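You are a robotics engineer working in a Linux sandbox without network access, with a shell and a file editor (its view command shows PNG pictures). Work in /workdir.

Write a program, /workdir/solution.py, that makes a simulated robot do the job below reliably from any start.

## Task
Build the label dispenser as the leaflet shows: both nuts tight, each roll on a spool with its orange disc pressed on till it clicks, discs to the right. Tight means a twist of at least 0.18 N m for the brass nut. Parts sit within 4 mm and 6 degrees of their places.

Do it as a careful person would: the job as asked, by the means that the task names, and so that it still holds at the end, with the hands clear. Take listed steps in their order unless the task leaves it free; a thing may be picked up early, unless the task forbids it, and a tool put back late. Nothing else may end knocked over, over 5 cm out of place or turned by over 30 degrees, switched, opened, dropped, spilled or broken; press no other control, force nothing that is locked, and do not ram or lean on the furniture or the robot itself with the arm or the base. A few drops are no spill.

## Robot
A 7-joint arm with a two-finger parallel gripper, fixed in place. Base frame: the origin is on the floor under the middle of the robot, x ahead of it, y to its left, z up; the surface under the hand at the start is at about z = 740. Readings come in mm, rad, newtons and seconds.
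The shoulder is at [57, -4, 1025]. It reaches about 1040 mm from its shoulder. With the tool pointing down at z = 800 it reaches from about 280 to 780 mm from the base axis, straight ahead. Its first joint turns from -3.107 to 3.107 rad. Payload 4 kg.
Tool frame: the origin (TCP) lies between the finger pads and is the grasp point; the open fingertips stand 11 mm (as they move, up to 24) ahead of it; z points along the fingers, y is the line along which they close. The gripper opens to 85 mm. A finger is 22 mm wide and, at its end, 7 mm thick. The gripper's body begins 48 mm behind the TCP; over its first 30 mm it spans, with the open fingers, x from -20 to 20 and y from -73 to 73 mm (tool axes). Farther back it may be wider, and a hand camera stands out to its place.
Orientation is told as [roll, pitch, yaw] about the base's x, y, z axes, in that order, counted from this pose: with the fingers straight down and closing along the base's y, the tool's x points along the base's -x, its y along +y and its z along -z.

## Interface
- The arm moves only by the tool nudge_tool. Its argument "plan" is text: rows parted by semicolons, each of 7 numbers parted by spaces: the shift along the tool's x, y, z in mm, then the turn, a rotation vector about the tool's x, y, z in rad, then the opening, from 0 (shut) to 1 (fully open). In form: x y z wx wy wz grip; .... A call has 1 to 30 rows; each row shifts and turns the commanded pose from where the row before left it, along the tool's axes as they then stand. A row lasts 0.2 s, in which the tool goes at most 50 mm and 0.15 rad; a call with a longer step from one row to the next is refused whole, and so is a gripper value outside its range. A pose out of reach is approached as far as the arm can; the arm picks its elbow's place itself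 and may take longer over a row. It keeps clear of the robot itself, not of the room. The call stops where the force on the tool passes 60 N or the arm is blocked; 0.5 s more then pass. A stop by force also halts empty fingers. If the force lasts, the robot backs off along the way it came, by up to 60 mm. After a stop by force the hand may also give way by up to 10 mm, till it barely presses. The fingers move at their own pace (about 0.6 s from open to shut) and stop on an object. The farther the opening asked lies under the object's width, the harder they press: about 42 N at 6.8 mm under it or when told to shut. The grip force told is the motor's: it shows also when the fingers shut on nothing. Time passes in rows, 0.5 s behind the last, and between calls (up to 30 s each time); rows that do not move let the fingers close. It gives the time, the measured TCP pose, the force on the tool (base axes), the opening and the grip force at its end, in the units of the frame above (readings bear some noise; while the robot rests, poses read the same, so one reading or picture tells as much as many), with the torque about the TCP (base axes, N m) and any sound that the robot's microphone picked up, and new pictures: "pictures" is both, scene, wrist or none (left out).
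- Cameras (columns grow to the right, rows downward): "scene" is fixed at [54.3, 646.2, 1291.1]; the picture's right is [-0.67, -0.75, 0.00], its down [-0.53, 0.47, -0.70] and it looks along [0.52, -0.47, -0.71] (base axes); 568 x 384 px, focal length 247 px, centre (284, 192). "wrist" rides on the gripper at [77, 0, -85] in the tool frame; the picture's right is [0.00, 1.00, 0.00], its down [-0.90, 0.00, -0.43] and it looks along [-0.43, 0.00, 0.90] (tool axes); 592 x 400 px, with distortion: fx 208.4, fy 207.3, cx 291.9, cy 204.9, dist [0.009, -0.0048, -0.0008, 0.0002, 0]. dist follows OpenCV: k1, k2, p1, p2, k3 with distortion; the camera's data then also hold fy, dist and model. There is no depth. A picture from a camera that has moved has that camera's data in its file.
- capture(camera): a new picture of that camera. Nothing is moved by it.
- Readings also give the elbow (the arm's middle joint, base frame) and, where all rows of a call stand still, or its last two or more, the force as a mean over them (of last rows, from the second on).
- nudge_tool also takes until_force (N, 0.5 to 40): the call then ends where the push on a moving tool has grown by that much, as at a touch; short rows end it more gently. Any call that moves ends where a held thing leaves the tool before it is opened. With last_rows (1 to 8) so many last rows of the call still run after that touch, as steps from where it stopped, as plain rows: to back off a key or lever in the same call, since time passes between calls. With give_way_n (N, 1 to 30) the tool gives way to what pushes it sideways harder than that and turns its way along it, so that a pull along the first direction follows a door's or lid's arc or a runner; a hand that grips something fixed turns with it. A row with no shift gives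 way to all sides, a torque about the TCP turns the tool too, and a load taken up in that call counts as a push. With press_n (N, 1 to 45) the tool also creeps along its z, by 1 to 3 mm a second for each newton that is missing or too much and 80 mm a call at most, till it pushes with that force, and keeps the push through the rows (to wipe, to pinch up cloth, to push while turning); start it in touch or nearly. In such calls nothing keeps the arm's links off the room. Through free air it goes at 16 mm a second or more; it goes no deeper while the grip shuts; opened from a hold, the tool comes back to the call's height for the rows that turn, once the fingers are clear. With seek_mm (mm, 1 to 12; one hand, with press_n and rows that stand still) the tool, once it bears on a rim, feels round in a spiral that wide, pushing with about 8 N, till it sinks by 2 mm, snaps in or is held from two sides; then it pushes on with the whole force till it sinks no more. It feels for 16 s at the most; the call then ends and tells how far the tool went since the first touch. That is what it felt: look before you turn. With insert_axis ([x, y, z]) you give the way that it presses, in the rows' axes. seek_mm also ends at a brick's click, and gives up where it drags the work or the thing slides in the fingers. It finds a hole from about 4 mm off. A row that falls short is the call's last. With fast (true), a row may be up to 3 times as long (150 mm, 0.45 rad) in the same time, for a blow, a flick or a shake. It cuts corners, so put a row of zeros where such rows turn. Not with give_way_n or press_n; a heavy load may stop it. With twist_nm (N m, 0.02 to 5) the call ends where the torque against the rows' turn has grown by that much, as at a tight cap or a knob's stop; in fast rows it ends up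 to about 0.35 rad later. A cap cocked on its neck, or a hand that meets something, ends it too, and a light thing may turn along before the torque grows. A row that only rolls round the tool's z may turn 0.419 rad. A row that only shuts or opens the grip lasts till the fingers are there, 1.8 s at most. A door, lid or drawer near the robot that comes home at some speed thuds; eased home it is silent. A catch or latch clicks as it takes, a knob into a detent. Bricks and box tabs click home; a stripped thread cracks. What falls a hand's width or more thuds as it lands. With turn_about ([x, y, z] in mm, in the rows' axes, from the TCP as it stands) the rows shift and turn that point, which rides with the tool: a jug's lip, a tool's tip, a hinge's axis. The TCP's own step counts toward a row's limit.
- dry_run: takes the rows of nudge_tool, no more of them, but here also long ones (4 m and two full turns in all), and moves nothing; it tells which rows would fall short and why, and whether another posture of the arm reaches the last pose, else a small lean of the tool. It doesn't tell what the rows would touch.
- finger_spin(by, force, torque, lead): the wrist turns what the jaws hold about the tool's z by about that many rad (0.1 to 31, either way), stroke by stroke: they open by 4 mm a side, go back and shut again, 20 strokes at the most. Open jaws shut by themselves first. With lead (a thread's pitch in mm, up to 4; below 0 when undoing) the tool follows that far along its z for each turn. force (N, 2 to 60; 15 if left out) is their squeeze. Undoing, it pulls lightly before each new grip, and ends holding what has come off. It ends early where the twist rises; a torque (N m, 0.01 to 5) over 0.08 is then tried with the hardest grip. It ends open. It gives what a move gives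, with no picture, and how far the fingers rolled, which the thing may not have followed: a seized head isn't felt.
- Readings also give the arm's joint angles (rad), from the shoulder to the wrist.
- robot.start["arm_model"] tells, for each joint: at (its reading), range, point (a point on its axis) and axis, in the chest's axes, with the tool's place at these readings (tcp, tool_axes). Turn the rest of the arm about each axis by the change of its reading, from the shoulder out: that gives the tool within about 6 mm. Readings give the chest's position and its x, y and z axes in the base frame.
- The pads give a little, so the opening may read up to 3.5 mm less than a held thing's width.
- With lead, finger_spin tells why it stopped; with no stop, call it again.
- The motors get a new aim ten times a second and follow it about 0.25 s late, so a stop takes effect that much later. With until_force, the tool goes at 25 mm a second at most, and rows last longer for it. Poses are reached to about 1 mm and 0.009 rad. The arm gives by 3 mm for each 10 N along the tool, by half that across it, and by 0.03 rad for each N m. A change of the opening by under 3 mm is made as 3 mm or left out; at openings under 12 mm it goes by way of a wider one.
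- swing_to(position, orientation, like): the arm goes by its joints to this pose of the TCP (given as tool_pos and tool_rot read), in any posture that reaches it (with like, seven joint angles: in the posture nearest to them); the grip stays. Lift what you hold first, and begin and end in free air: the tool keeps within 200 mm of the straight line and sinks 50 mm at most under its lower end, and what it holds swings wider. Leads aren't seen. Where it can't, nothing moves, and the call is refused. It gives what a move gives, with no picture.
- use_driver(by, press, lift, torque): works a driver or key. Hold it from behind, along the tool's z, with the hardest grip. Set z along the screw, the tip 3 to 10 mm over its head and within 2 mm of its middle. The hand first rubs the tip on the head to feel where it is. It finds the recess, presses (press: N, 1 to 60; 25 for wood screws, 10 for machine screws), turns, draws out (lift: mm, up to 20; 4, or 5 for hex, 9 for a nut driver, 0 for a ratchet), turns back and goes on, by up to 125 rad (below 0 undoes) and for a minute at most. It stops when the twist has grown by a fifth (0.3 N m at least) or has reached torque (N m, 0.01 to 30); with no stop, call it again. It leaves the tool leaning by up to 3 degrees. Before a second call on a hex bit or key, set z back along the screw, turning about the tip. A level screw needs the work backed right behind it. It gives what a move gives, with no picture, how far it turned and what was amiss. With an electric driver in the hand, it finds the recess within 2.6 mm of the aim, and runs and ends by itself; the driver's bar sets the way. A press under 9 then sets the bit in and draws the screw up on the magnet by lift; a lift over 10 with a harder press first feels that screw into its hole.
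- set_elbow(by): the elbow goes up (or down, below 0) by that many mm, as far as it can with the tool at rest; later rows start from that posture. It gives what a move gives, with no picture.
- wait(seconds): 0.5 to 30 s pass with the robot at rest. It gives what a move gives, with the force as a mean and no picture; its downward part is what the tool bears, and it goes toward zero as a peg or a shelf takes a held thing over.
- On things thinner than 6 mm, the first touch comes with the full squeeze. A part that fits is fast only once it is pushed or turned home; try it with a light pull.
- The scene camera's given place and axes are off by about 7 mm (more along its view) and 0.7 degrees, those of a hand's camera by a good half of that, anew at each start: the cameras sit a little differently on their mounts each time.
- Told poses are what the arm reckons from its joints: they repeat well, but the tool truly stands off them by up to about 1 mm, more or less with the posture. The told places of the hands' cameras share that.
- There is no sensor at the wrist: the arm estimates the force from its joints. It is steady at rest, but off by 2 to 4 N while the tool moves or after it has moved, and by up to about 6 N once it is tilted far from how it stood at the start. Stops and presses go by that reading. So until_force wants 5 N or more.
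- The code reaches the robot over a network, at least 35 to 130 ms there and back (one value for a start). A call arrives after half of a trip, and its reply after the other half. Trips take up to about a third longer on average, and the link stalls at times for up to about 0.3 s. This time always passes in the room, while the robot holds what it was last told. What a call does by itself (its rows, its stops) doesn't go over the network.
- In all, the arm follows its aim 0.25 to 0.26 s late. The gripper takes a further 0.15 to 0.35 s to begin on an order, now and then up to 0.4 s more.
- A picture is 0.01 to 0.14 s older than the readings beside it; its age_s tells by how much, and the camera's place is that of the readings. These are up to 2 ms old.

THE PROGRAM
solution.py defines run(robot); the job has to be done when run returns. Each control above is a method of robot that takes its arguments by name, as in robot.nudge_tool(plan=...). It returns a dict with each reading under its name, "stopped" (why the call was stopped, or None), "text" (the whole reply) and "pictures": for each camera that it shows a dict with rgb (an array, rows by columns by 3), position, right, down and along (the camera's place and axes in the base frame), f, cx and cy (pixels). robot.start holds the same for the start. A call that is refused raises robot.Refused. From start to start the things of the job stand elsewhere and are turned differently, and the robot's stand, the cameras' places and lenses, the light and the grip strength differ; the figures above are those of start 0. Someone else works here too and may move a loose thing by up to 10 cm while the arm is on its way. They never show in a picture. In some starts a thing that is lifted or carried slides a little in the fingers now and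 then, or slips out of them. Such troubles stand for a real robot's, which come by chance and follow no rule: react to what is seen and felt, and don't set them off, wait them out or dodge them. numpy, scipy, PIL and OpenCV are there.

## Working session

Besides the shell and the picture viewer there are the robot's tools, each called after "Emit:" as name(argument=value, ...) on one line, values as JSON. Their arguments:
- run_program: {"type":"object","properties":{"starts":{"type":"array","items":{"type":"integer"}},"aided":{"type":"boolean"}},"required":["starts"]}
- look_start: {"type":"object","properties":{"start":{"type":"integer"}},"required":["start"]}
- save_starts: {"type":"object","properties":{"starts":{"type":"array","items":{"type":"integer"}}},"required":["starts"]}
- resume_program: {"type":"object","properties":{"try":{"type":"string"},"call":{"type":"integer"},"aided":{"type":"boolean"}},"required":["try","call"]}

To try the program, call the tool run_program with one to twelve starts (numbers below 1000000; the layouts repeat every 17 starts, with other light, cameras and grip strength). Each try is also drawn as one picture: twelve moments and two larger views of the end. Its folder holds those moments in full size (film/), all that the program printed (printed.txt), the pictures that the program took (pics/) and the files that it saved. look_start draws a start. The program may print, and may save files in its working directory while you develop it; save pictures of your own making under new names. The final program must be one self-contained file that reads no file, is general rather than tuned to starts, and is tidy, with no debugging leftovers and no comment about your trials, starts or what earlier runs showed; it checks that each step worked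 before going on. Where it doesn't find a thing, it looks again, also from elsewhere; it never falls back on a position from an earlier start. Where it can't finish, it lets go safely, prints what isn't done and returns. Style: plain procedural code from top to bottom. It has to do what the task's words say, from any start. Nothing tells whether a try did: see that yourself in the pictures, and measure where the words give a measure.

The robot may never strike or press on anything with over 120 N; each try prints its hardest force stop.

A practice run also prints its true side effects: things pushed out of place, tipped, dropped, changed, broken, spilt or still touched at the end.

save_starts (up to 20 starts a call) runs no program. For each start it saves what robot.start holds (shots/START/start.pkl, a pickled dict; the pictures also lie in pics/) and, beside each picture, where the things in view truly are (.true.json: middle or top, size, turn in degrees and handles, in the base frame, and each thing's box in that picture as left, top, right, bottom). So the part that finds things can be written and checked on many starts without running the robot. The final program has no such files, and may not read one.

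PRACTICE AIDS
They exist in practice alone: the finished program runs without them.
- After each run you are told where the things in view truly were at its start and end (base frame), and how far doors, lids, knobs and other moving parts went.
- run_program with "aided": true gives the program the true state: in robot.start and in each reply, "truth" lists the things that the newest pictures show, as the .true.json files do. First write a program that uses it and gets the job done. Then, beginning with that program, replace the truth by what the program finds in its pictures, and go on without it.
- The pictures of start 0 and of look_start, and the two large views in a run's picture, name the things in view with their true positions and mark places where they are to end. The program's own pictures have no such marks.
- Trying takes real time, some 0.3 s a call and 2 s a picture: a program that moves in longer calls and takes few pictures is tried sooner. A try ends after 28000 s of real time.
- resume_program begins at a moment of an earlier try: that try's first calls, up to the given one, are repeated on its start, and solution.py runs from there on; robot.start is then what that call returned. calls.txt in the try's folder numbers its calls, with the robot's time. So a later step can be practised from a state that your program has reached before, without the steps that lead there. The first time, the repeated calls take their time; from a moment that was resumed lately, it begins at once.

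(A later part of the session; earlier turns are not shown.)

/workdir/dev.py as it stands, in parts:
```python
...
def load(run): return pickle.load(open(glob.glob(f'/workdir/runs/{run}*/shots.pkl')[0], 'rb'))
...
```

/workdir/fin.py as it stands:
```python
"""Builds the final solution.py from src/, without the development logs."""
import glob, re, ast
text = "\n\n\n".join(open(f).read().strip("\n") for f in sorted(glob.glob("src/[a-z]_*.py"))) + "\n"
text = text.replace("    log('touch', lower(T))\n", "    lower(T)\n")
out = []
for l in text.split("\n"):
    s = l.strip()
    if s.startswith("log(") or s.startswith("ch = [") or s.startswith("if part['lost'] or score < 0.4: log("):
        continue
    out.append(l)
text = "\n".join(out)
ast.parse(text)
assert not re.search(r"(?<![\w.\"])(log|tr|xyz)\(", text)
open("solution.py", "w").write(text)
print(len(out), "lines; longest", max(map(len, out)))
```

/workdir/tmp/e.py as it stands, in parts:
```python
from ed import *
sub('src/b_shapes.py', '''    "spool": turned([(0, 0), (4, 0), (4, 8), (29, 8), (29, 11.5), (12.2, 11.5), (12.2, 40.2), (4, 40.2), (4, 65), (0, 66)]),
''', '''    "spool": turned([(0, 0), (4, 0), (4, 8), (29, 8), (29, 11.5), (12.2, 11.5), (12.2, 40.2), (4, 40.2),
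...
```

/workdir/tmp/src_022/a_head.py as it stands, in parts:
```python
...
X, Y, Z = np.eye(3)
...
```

```bash
cd /workdir && sed -i "s#sub('src/#sub('#" tmp/e.py && PYTHONPATH=. python tmp/e.py && python fin.py && python lint.py && python -c "import solution" && sed -n '1655,1780p' solution.py
```

```text
1785 lines; longest 119
unused def run
UNDEFINED in forget {'gone'}
    """Puts a roll and a disc on the foremost spool, which makes a unit of the three."""
    seat_spools()
    holder, roll = S["holder"], parts(colour + " roll")[0]
    spool = min(parts("spool"), key=lambda spool: (norm((spool["T"] - roll["T"])[:2, 3]) > 6,
                                                   (inv(S["base"]["T"]) @ spool["T"])[1, 3]))
    place = inv(holder["T"]) @ spool["T"]
    fit_part(colour + " roll", holder, place @ pose(ROLL_SEAT * Z), 54, 20)
    spool["fixed"] = roll["fixed"] = True
    disc = fit_part("disc", holder, place @ pose((DISC_SEAT + 1.2) * Z), 23, 5)
    press_disc(disc, holder["T"] @ place @ pose(DISC_SEAT * Z))
    forget(spool, roll, disc)
    add_part(colour + " unit", holder["T"] @ place, holder)
    rise(35)


# ---------------------------------------------------------------- the job

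def begin(robot):
    S.update(robot=robot, mount=np.eye(4), opening=OPEN, held=None, busy=None, clicked=False, tight=False, failed=[])
    note(robot.start)
    joints = robot.start["arm_model"]["point"]
    S["shoulder"] = np.array(robot.start["chest position"]) + (*joints[0][:2], joints[1][2])
    S["eye"] = inv(S["tool"]) @ told_pose(robot.start["pictures"]["wrist"])


def find_base():
    """The base's rough pose, from the fixed camera or else from the hand's."""
    B = base_in(make_view(S["robot"].start["pictures"]["scene"]), (400, 100), 800)
    for azimuth in (0, 0.6, 1.2, -0.6, -1.2):
        if B is None:
            view = look_from(viewpoint(S["shoulder"] + 400 * level(azimuth), 280, azimuth))
            B = base_in(view, aim_of(view), 320)
    if B is None:
        raise Unfinished("the base is nowhere to be seen")
    return B


def survey():
    """Finds the base, sets up the hand's camera on it, and takes stock of the parts around it."""
    S["parts"] = []
    B = find_base()
    views = look_over(B, STATIONS)
    B = base_in(views[0], B[:3, 3], 120)
    if B is None:
        raise Trouble("the base is not where it seemed to be")
    S["base"] = add_part("base", calibrate(views, pose((*B[:2, 3], TABLE), heading(B[:3, 0]) * Z)))
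    take_stock(views)
    for station in MORE_STATIONS:
        if missing():
            views += look_over(S["base"]["T"], [station])
            take_stock(views[-1:], views[:-1])
    if missing():
        raise Trouble("not in sight: " + ", ".join(missing()))
    S["holder"] = parts("holder")[0]
    map_ground()


def fit_plates():
    for x in SLOTS[::-1]:
        fit_part("plate", S["base"], pose((x, 0, SLOT_FLOOR)), 10, 2.5)


def fit_bar():
    fit_part("bar", S["base"], pose((0, STUD_Y, BAR_SEAT)), 23, 7)
    for plate in parts("plate"):
        plate["fixed"] = True


def fit_nuts():
    """The first nut stops short of the bar, which would tip up at its other end; then both are tightened in turn."""
    first = fit_part("nut", S["base"], pose((-STUD_X, STUD_Y, NUT_START)), 4, 2.2)
    run_down(first)
    parts("bar")[0]["fixed"] = True
    second = fit_part("nut", S["base"], pose((STUD_X, STUD_Y, NUT_START)), 4, 2.2)
    if not S["tight"]:
        for nut in (second, first, second):
            tighten(nut)
        for nut in (second, first):
            check_down(nut)
        S["tight"] = True


def fit_rods():
    for kind, y in (("rubber rod", RUBBER_NOTCH), ("steel rod", STEEL_NOTCH)):
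        fit_part(kind, S["base"], pose((0, y, 34.7)), 14, 2.5)


def fit_roll(colour, x):
    if not parts(colour + " unit"):
        load_spool(colour)
    fit_part(colour + " unit", S["base"], pose((x - 32.5, PIN_NOTCH, 54), np.pi / 2 * Y), 16, 8)
    parts("rubber rod")[0]["fixed"] = True


def check_all():
    for part in inspect():
        find(part)
    for part in S["parts"]:
        if part["on"] is None and not part["fixed"]:
            raise Trouble(f"the {part['kind']} has left its place")


# A step that is done already does nothing, so after a mishap they are all gone through again.
STEPS = [("the side plates", fit_plates), ("the locking bar", fit_bar), ("the nuts", fit_nuts), ("the rods", fit_rods),
         ("the red roll", fit_roll, "red", -69), ("the yellow roll", fit_roll, "yellow", 0),
         ("the blue roll", fit_roll, "blue", 69), ("the last check", check_all)]
MISHAPS = 14            # so many are borne before the job is given up


def run(robot):
    begin(robot)
    done = 0
    for _ in range(MISHAPS):
        try:
            if "ground" in S:
                inspect()
            else:
                survey()
            for done, (_, step, *details) in enumerate(STEPS):
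                step(*details)
            print("The dispenser is built.")
            return
        except Trouble as trouble:
            print(f"Trying again: {trouble}.")
        except (Unfinished, robot.Refused) as reason:
            print(f"Giving up: {reason}.")
```

```bash
cd /workdir && ls shots | head -30; ls shots/3 shots/3/pics; python - <<'EOF'
import json,glob
f=glob.glob('shots/3/pics/*scene*.true.json')[0]
d=json.load(open(f))
for x in (d if isinstance(d,list) else d.get('things',d)): print(x)
EOF
ls runs | tail -3; ls runs/022_start52 | head -20
```

```text
0
1
10
11
12
13
14
15
16
2
3
4
5
6
7
8
9
shots/3:
pics
start.pkl

shots/3/pics:
000_scene.json
000_scene.png
000_scene.true.json
000_wrist.json
000_wrist.png
000_wrist.true.json
{'name': 'dispenser base', 'centre': [445.0, 470.0, 763.0], 'size': [310.0, 170.0, 45.0], 'yaw': -43.0, 'tilt': 0, 'foot_top_z': [740.0, 785.0], 'box': [218, 166, 291, 268]}
{'name': 'side plate', 'centre': [227.0, 711.0, 769.0], 'size': [14.0, 150.0, 58.0], 'yaw': -39.0, 'tilt': 0, 'foot_top_z': [740.0, 798.0], 'box': [239, 314, 296, 341]}
{'name': 'side plate', 'centre': [240.0, 657.0, 769.0], 'size': [14.0, 150.0, 58.0], 'yaw': -47.0, 'tilt': 0, 'foot_top_z': [740.0, 798.0], 'box': [247, 295, 303, 314]}
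{'name': 'side plate', 'centre': [307.0, 644.0, 769.0], 'size': [14.0, 150.0, 58.0], 'yaw': -44.0, 'tilt': 0, 'foot_top_z': [740.0, 798.0], 'box': [230, 276, 283, 296]}
{'name': 'side plate', 'centre': [317.0, 603.0, 769.0], 'size': [14.0, 150.0, 58.0], 'yaw': -47.0, 'tilt': 0, 'foot_top_z': [740.0, 798.0], 'box': [235, 262, 288, 279]}
{'name': 'locking bar', 'centre': [358.0, 389.0, 746.0], 'size': [304.0, 20.0, 12.0], 'yaw': -44.0, 'tilt': 0, 'foot_top_z': [740.0, 752.0], 'box': [275, 166, 304, 253]}
{'name': 'steel rod', 'centre': [320.0, 297.0, 757.0], 'size': [16.0, 16.0, 238.0], 'yaw': 53.0, 'tilt': 90, 'foot_top_z': [748.0, 766.0], 'box': [297, 159, 330, 221]}
{'name': 'rubber rod', 'centre': [293.0, 262.0, 757.0], 'size': [16.0, 16.0, 238.0], 'yaw': 53.0, 'tilt': 90, 'foot_top_z': [748.0, 766.0], 'box': [308, 156, 343, 217]}
{'name': 'spool', 'centre': [480.0, 203.0, 780.0], 'size': [58.0, 58.0, 66.0], 'yaw': -47.0, 'tilt': 0, 'foot_top_z': [747.0, 813.0], 'box': [278, 138, 294, 155]}
{'name': 'red label roll', 'centre': [628.0, 145.0, 760.0], 'size': [51.0, 51.0, 40.0], 'yaw': 76.0, 'tilt': 0, 'foot_top_z': [740.0, 780.0], 'box': [254, 112, 268, 130]}
{'name': 'spool', 'centre': [546.0, 264.0, 780.0], 'size': [58.0, 58.0, 66.0], 'yaw': -47.0, 'tilt': 0, 'foot_top_z': [747.0, 813.0], 'box': [253, 142, 270, 159]}
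{'name': 'yellow label roll', 'centre': [752.0, 173.0, 760.0], 'size': [51.0, 51.0, 40.0], 'yaw': -76.0, 'tilt': 0, 'foot_top_z': [740.0, 780.0], 'box': [223, 104, 238, 121]}
{'name': 'spool', 'centre': [660.0, 299.0, 774.0], 'size': [58.0, 58.0, 66.0], 'yaw': 91.0, 'tilt': 20, 'foot_top_z': [729.0, 819.0], 'box': [223, 134, 239, 153]}
{'name': 'blue label roll', 'centre': [523.0, 77.0, 760.0], 'size': [51.0, 51.0, 40.0], 'yaw': -66.0, 'tilt': 0, 'foot_top_z': [740.0, 780.0], 'box': [287, 111, 301, 129]}
{'name': 'brass nut', 'centre': [68.0, 553.0, 747.0], 'size': [29.0, 29.0, 15.0], 'yaw': -122.0, 'tilt': 0, 'foot_top_z': [740.0, 755.0], 'box': [343, 299, 355, 311]}
{'name': 'brass nut', 'centre': [141.0, 384.0, 747.0], 'size': [29.0, 29.0, 15.0], 'yaw': -173.0, 'tilt': 0, 'foot_top_z': [740.0, 755.0], 'box': [345, 234, 355, 244]}
022_start61
022_start63
022_start70
calls.txt
film
film.png
log.txt
pics
printed.txt
shots.pkl
solution.py
start.pkl
```

```bash
cd /workdir && ls runs/022_start52/film runs/022_start52/pics | head -30; python - <<'EOF'
import glob, cv2, numpy as np
ims=[]
for d in sorted(glob.glob('runs/022_start*')):
    f=sorted(glob.glob(d+'/pics/*wrist.png'))
    im=cv2.imread(f[1] if '000' in f[0] else f[0])
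    cv2.putText(im,d[-2:],(5,25),0,0.9,(0,0,255),2)
    ims.append(cv2.resize(im,None,fx=0.8,fy=0.8))
cv2.imwrite('tmp/a.png',np.vstack([np.hstack(ims[i:i+4]) for i in range(0,12,4)]))
EOF
```

```text
runs/022_start52/film:
00_0s.png
01_58s.png
02_102s.png
03_152s.png
04_219s.png
05_315s.png
06_493s.png
07_683s.png
08_891s.png
09_1042s.png
10_1219s.png
11_1403s.png

runs/022_start52/pics:
000_scene.json
000_scene.png
000_wrist.json
000_wrist.png
003_wrist.json
003_wrist.png
005_wrist.json
005_wrist.png
007_wrist.json
007_wrist.png
010_wrist.json
010_wrist.png
013_wrist.json
013_wrist.png
017_wrist.json
```

View /workdir/tmp/a.png

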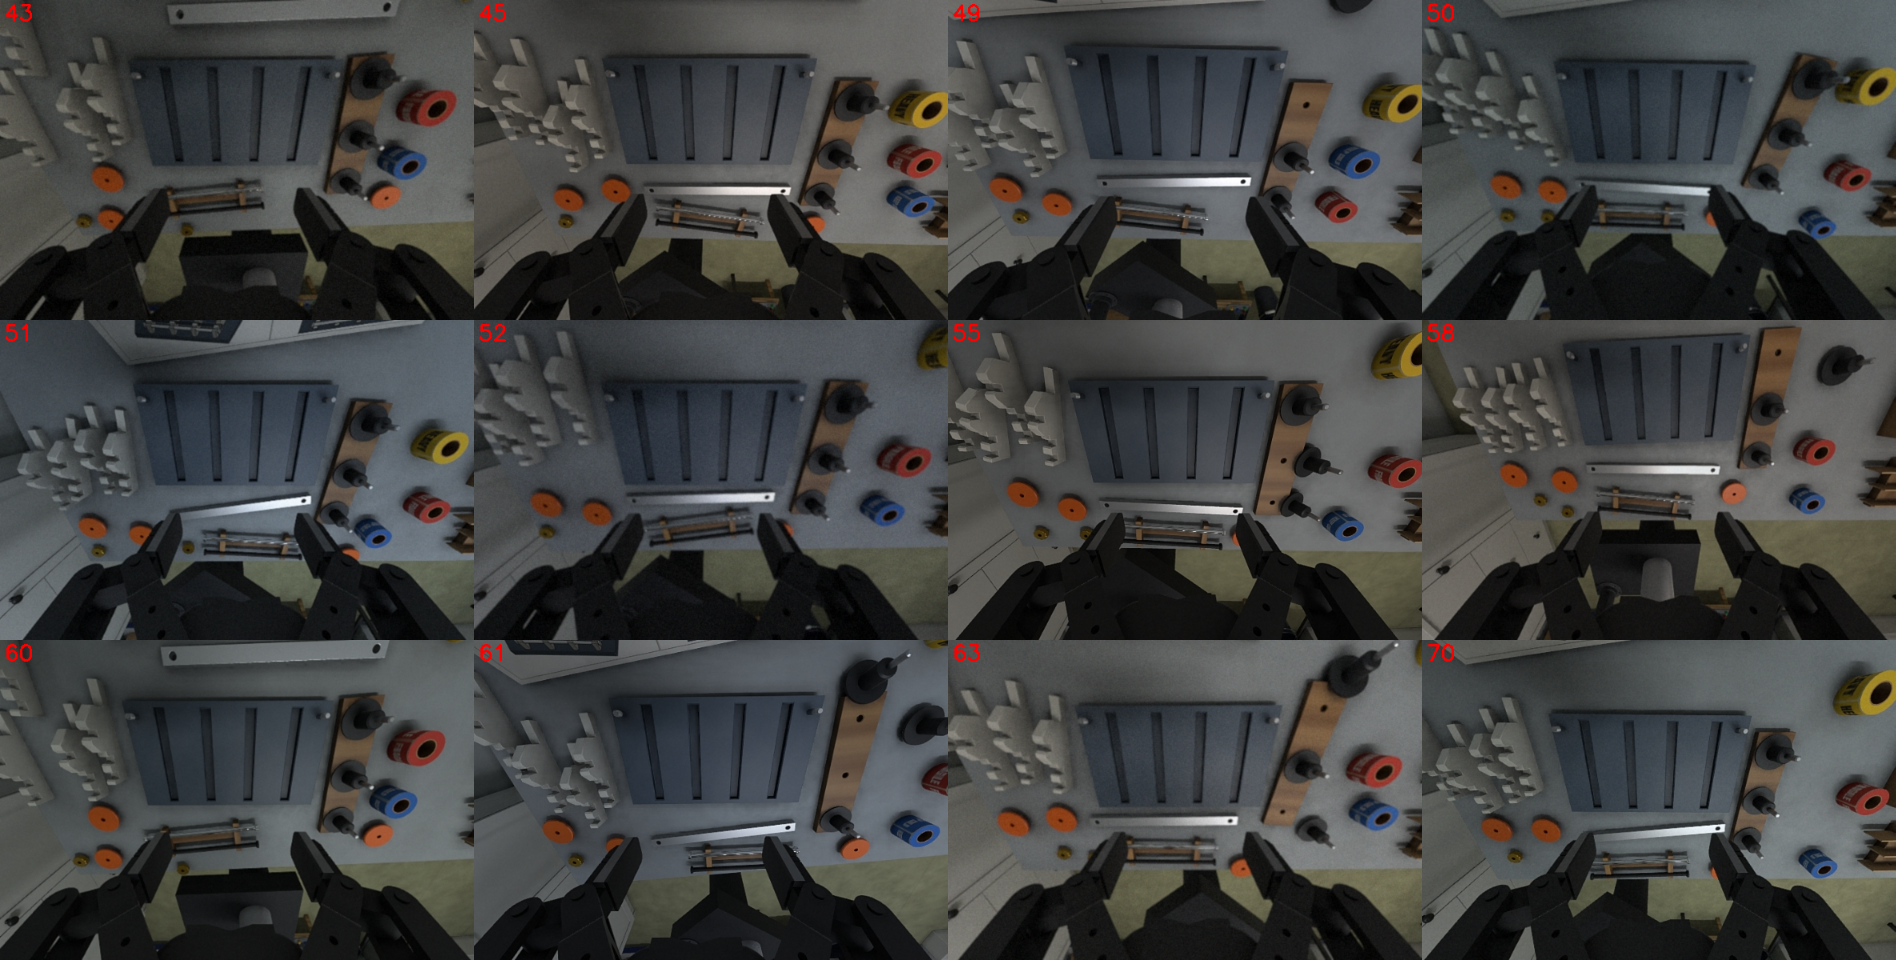

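```bash
cd /workdir && python - <<'EOF'
import glob, cv2, numpy as np, json
ims=[]
for s in range(17):
    d=json.load(open(f'shots/{s}/pics/000_scene.true.json'))
    b=[x for x in d if 'base' in x['name']][0]
    j=json.load(open(f'shots/{s}/pics/000_scene.json'))
    if s==0: print(j.keys(), sorted({x['name'] for x in d}))
    c=np.array(b['centre']); a=np.radians(b['yaw']); X=np.array([np.cos(a),np.sin(a),0]); Y=np.array([-np.sin(a),np.cos(a),0])
    if Y@c<0: X,Y=-X,-Y
    p=c+Y*230+np.array([0,0,90])
    q=p-np.array(j['position']); z=q@j['along']; u=j['cx']+j['f']*(q@j['right'])/z; v=j['cy']+j['f']*(q@j['down'])/z
    im=cv2.imread(f'shots/{s}/pics/000_scene.png'); im=cv2.copyMakeBorder(im,200,200,200,200,0)
    u,v=int(u)+200,int(v)+200
    cr=cv2.resize(im[v-80:v+80,u-80:u+80],None,fx=2,fy=2,interpolation=cv2.INTER_CUBIC); cv2.putText(cr,str(s),(5,25),0,0.9,(0,0,255),2); ims.append(cr)
ims.append(ims[0]*0)
cv2.imwrite('tmp/a.png',np.vstack([np.hstack(ims[i:i+6]) for i in range(0,18,6)]))
EOF
```

```text
Traceback (most recent call last):
  File "<stdin>", line 5, in <module>
TypeError: string indices must be integers, not 'str'
```

View /workdir/tmp/a.png

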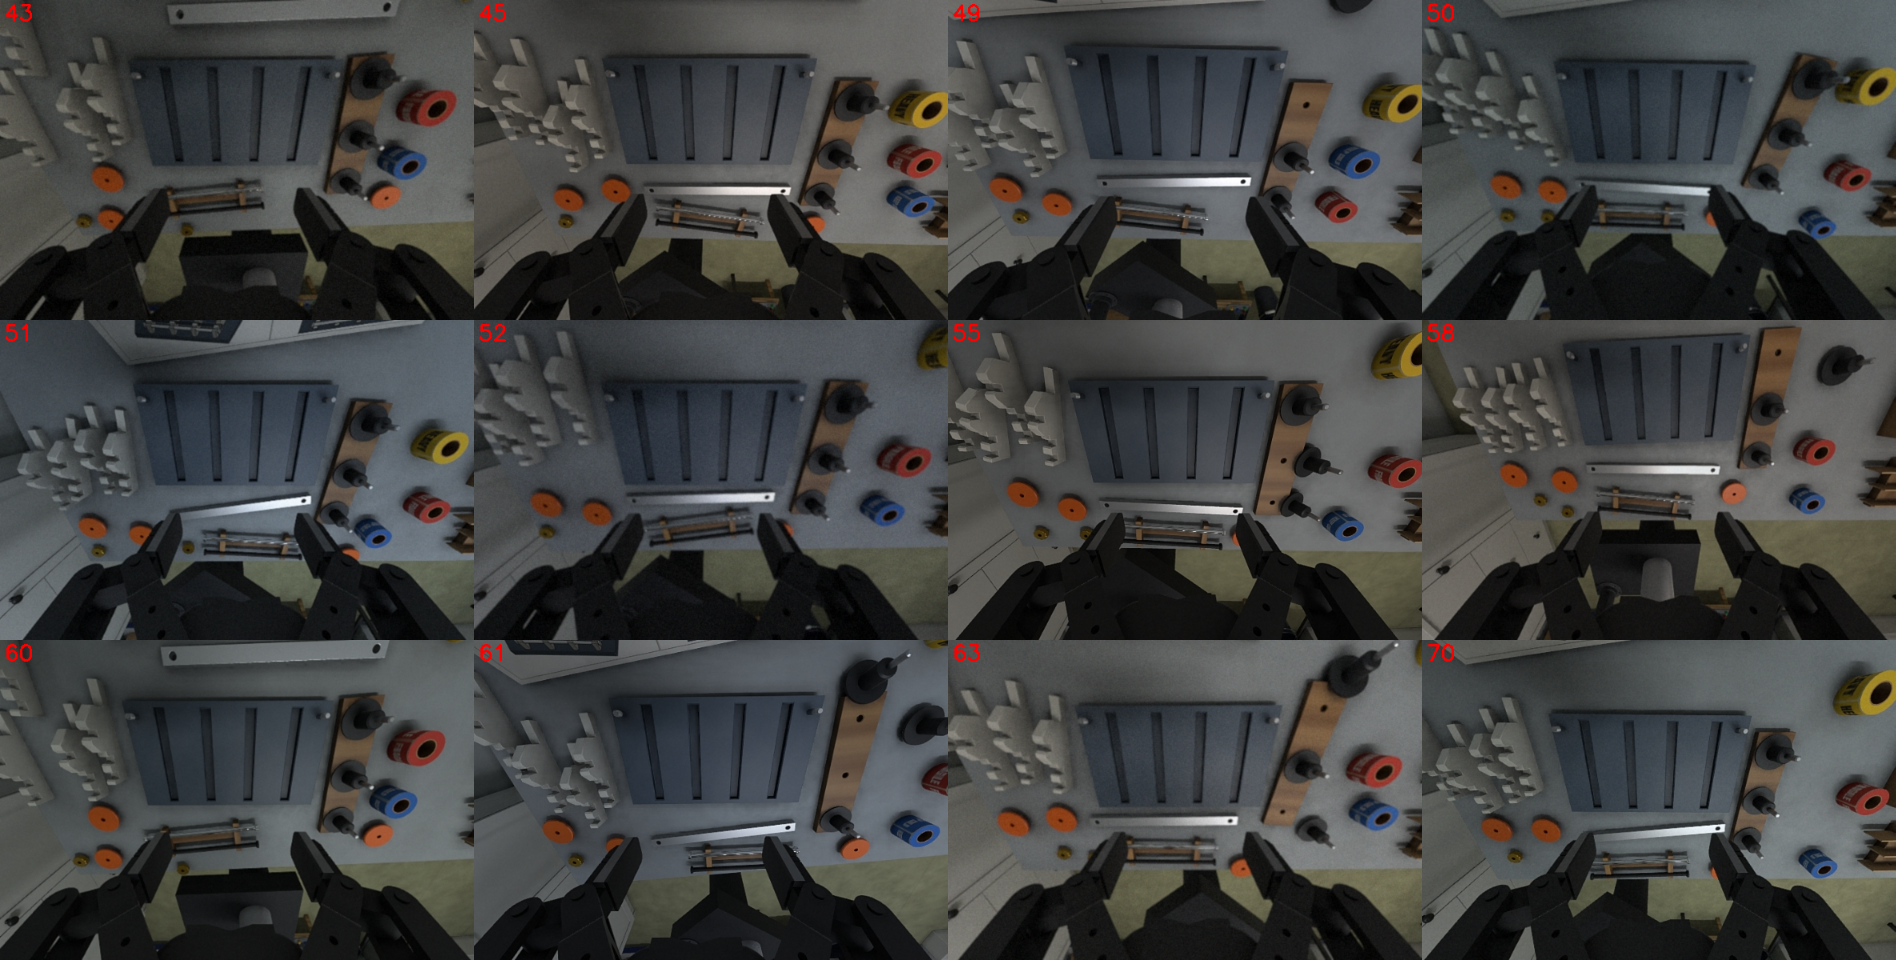

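```bash
cd /workdir && python - <<'EOF'
import glob, cv2, numpy as np, json
ims=[]
for s in range(17):
    d=json.load(open(f'shots/{s}/pics/000_scene.true.json'))['things']
    b=[x for x in d if 'base' in x['name']][0]
    j=json.load(open(f'shots/{s}/pics/000_scene.json'))
    if s==0: print(j.keys(), sorted({x['name'] for x in d}))
    c=np.array(b['centre']); a=np.radians(b['yaw']); X=np.array([np.cos(a),np.sin(a),0]); Y=np.array([-np.sin(a),np.cos(a),0])
    if Y@c<0: X,Y=-X,-Y
    p=c+Y*230+np.array([0,0,90])
    q=p-np.array(j['position']); z=q@j['along']; u=j['cx']+j['f']*(q@j['right'])/z; v=j['cy']+j['f']*(q@j['down'])/z
    im=cv2.imread(f'shots/{s}/pics/000_scene.png'); im=cv2.copyMakeBorder(im,200,200,200,200,0)
    u,v=int(u)+200,int(v)+200
    cr=cv2.resize(im[v-80:v+80,u-80:u+80],None,fx=2,fy=2,interpolation=cv2.INTER_CUBIC); cv2.putText(cr,str(s),(5,25),0,0.9,(0,0,255),2); ims.append(cr)
ims.append(ims[0]*0)
cv2.imwrite('tmp/b.png',np.vstack([np.hstack(ims[i:i+6]) for i in range(0,18,6)]))
EOF
```

```text
dict_keys(['position', 'right', 'down', 'along', 'f', 'cx', 'cy', 'age_s']) ['blue label roll', 'brass nut', 'dispenser base', 'locking bar', 'red label roll', 'rubber rod', 'side plate', 'spool', 'steel rod', 'yellow label roll']
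```

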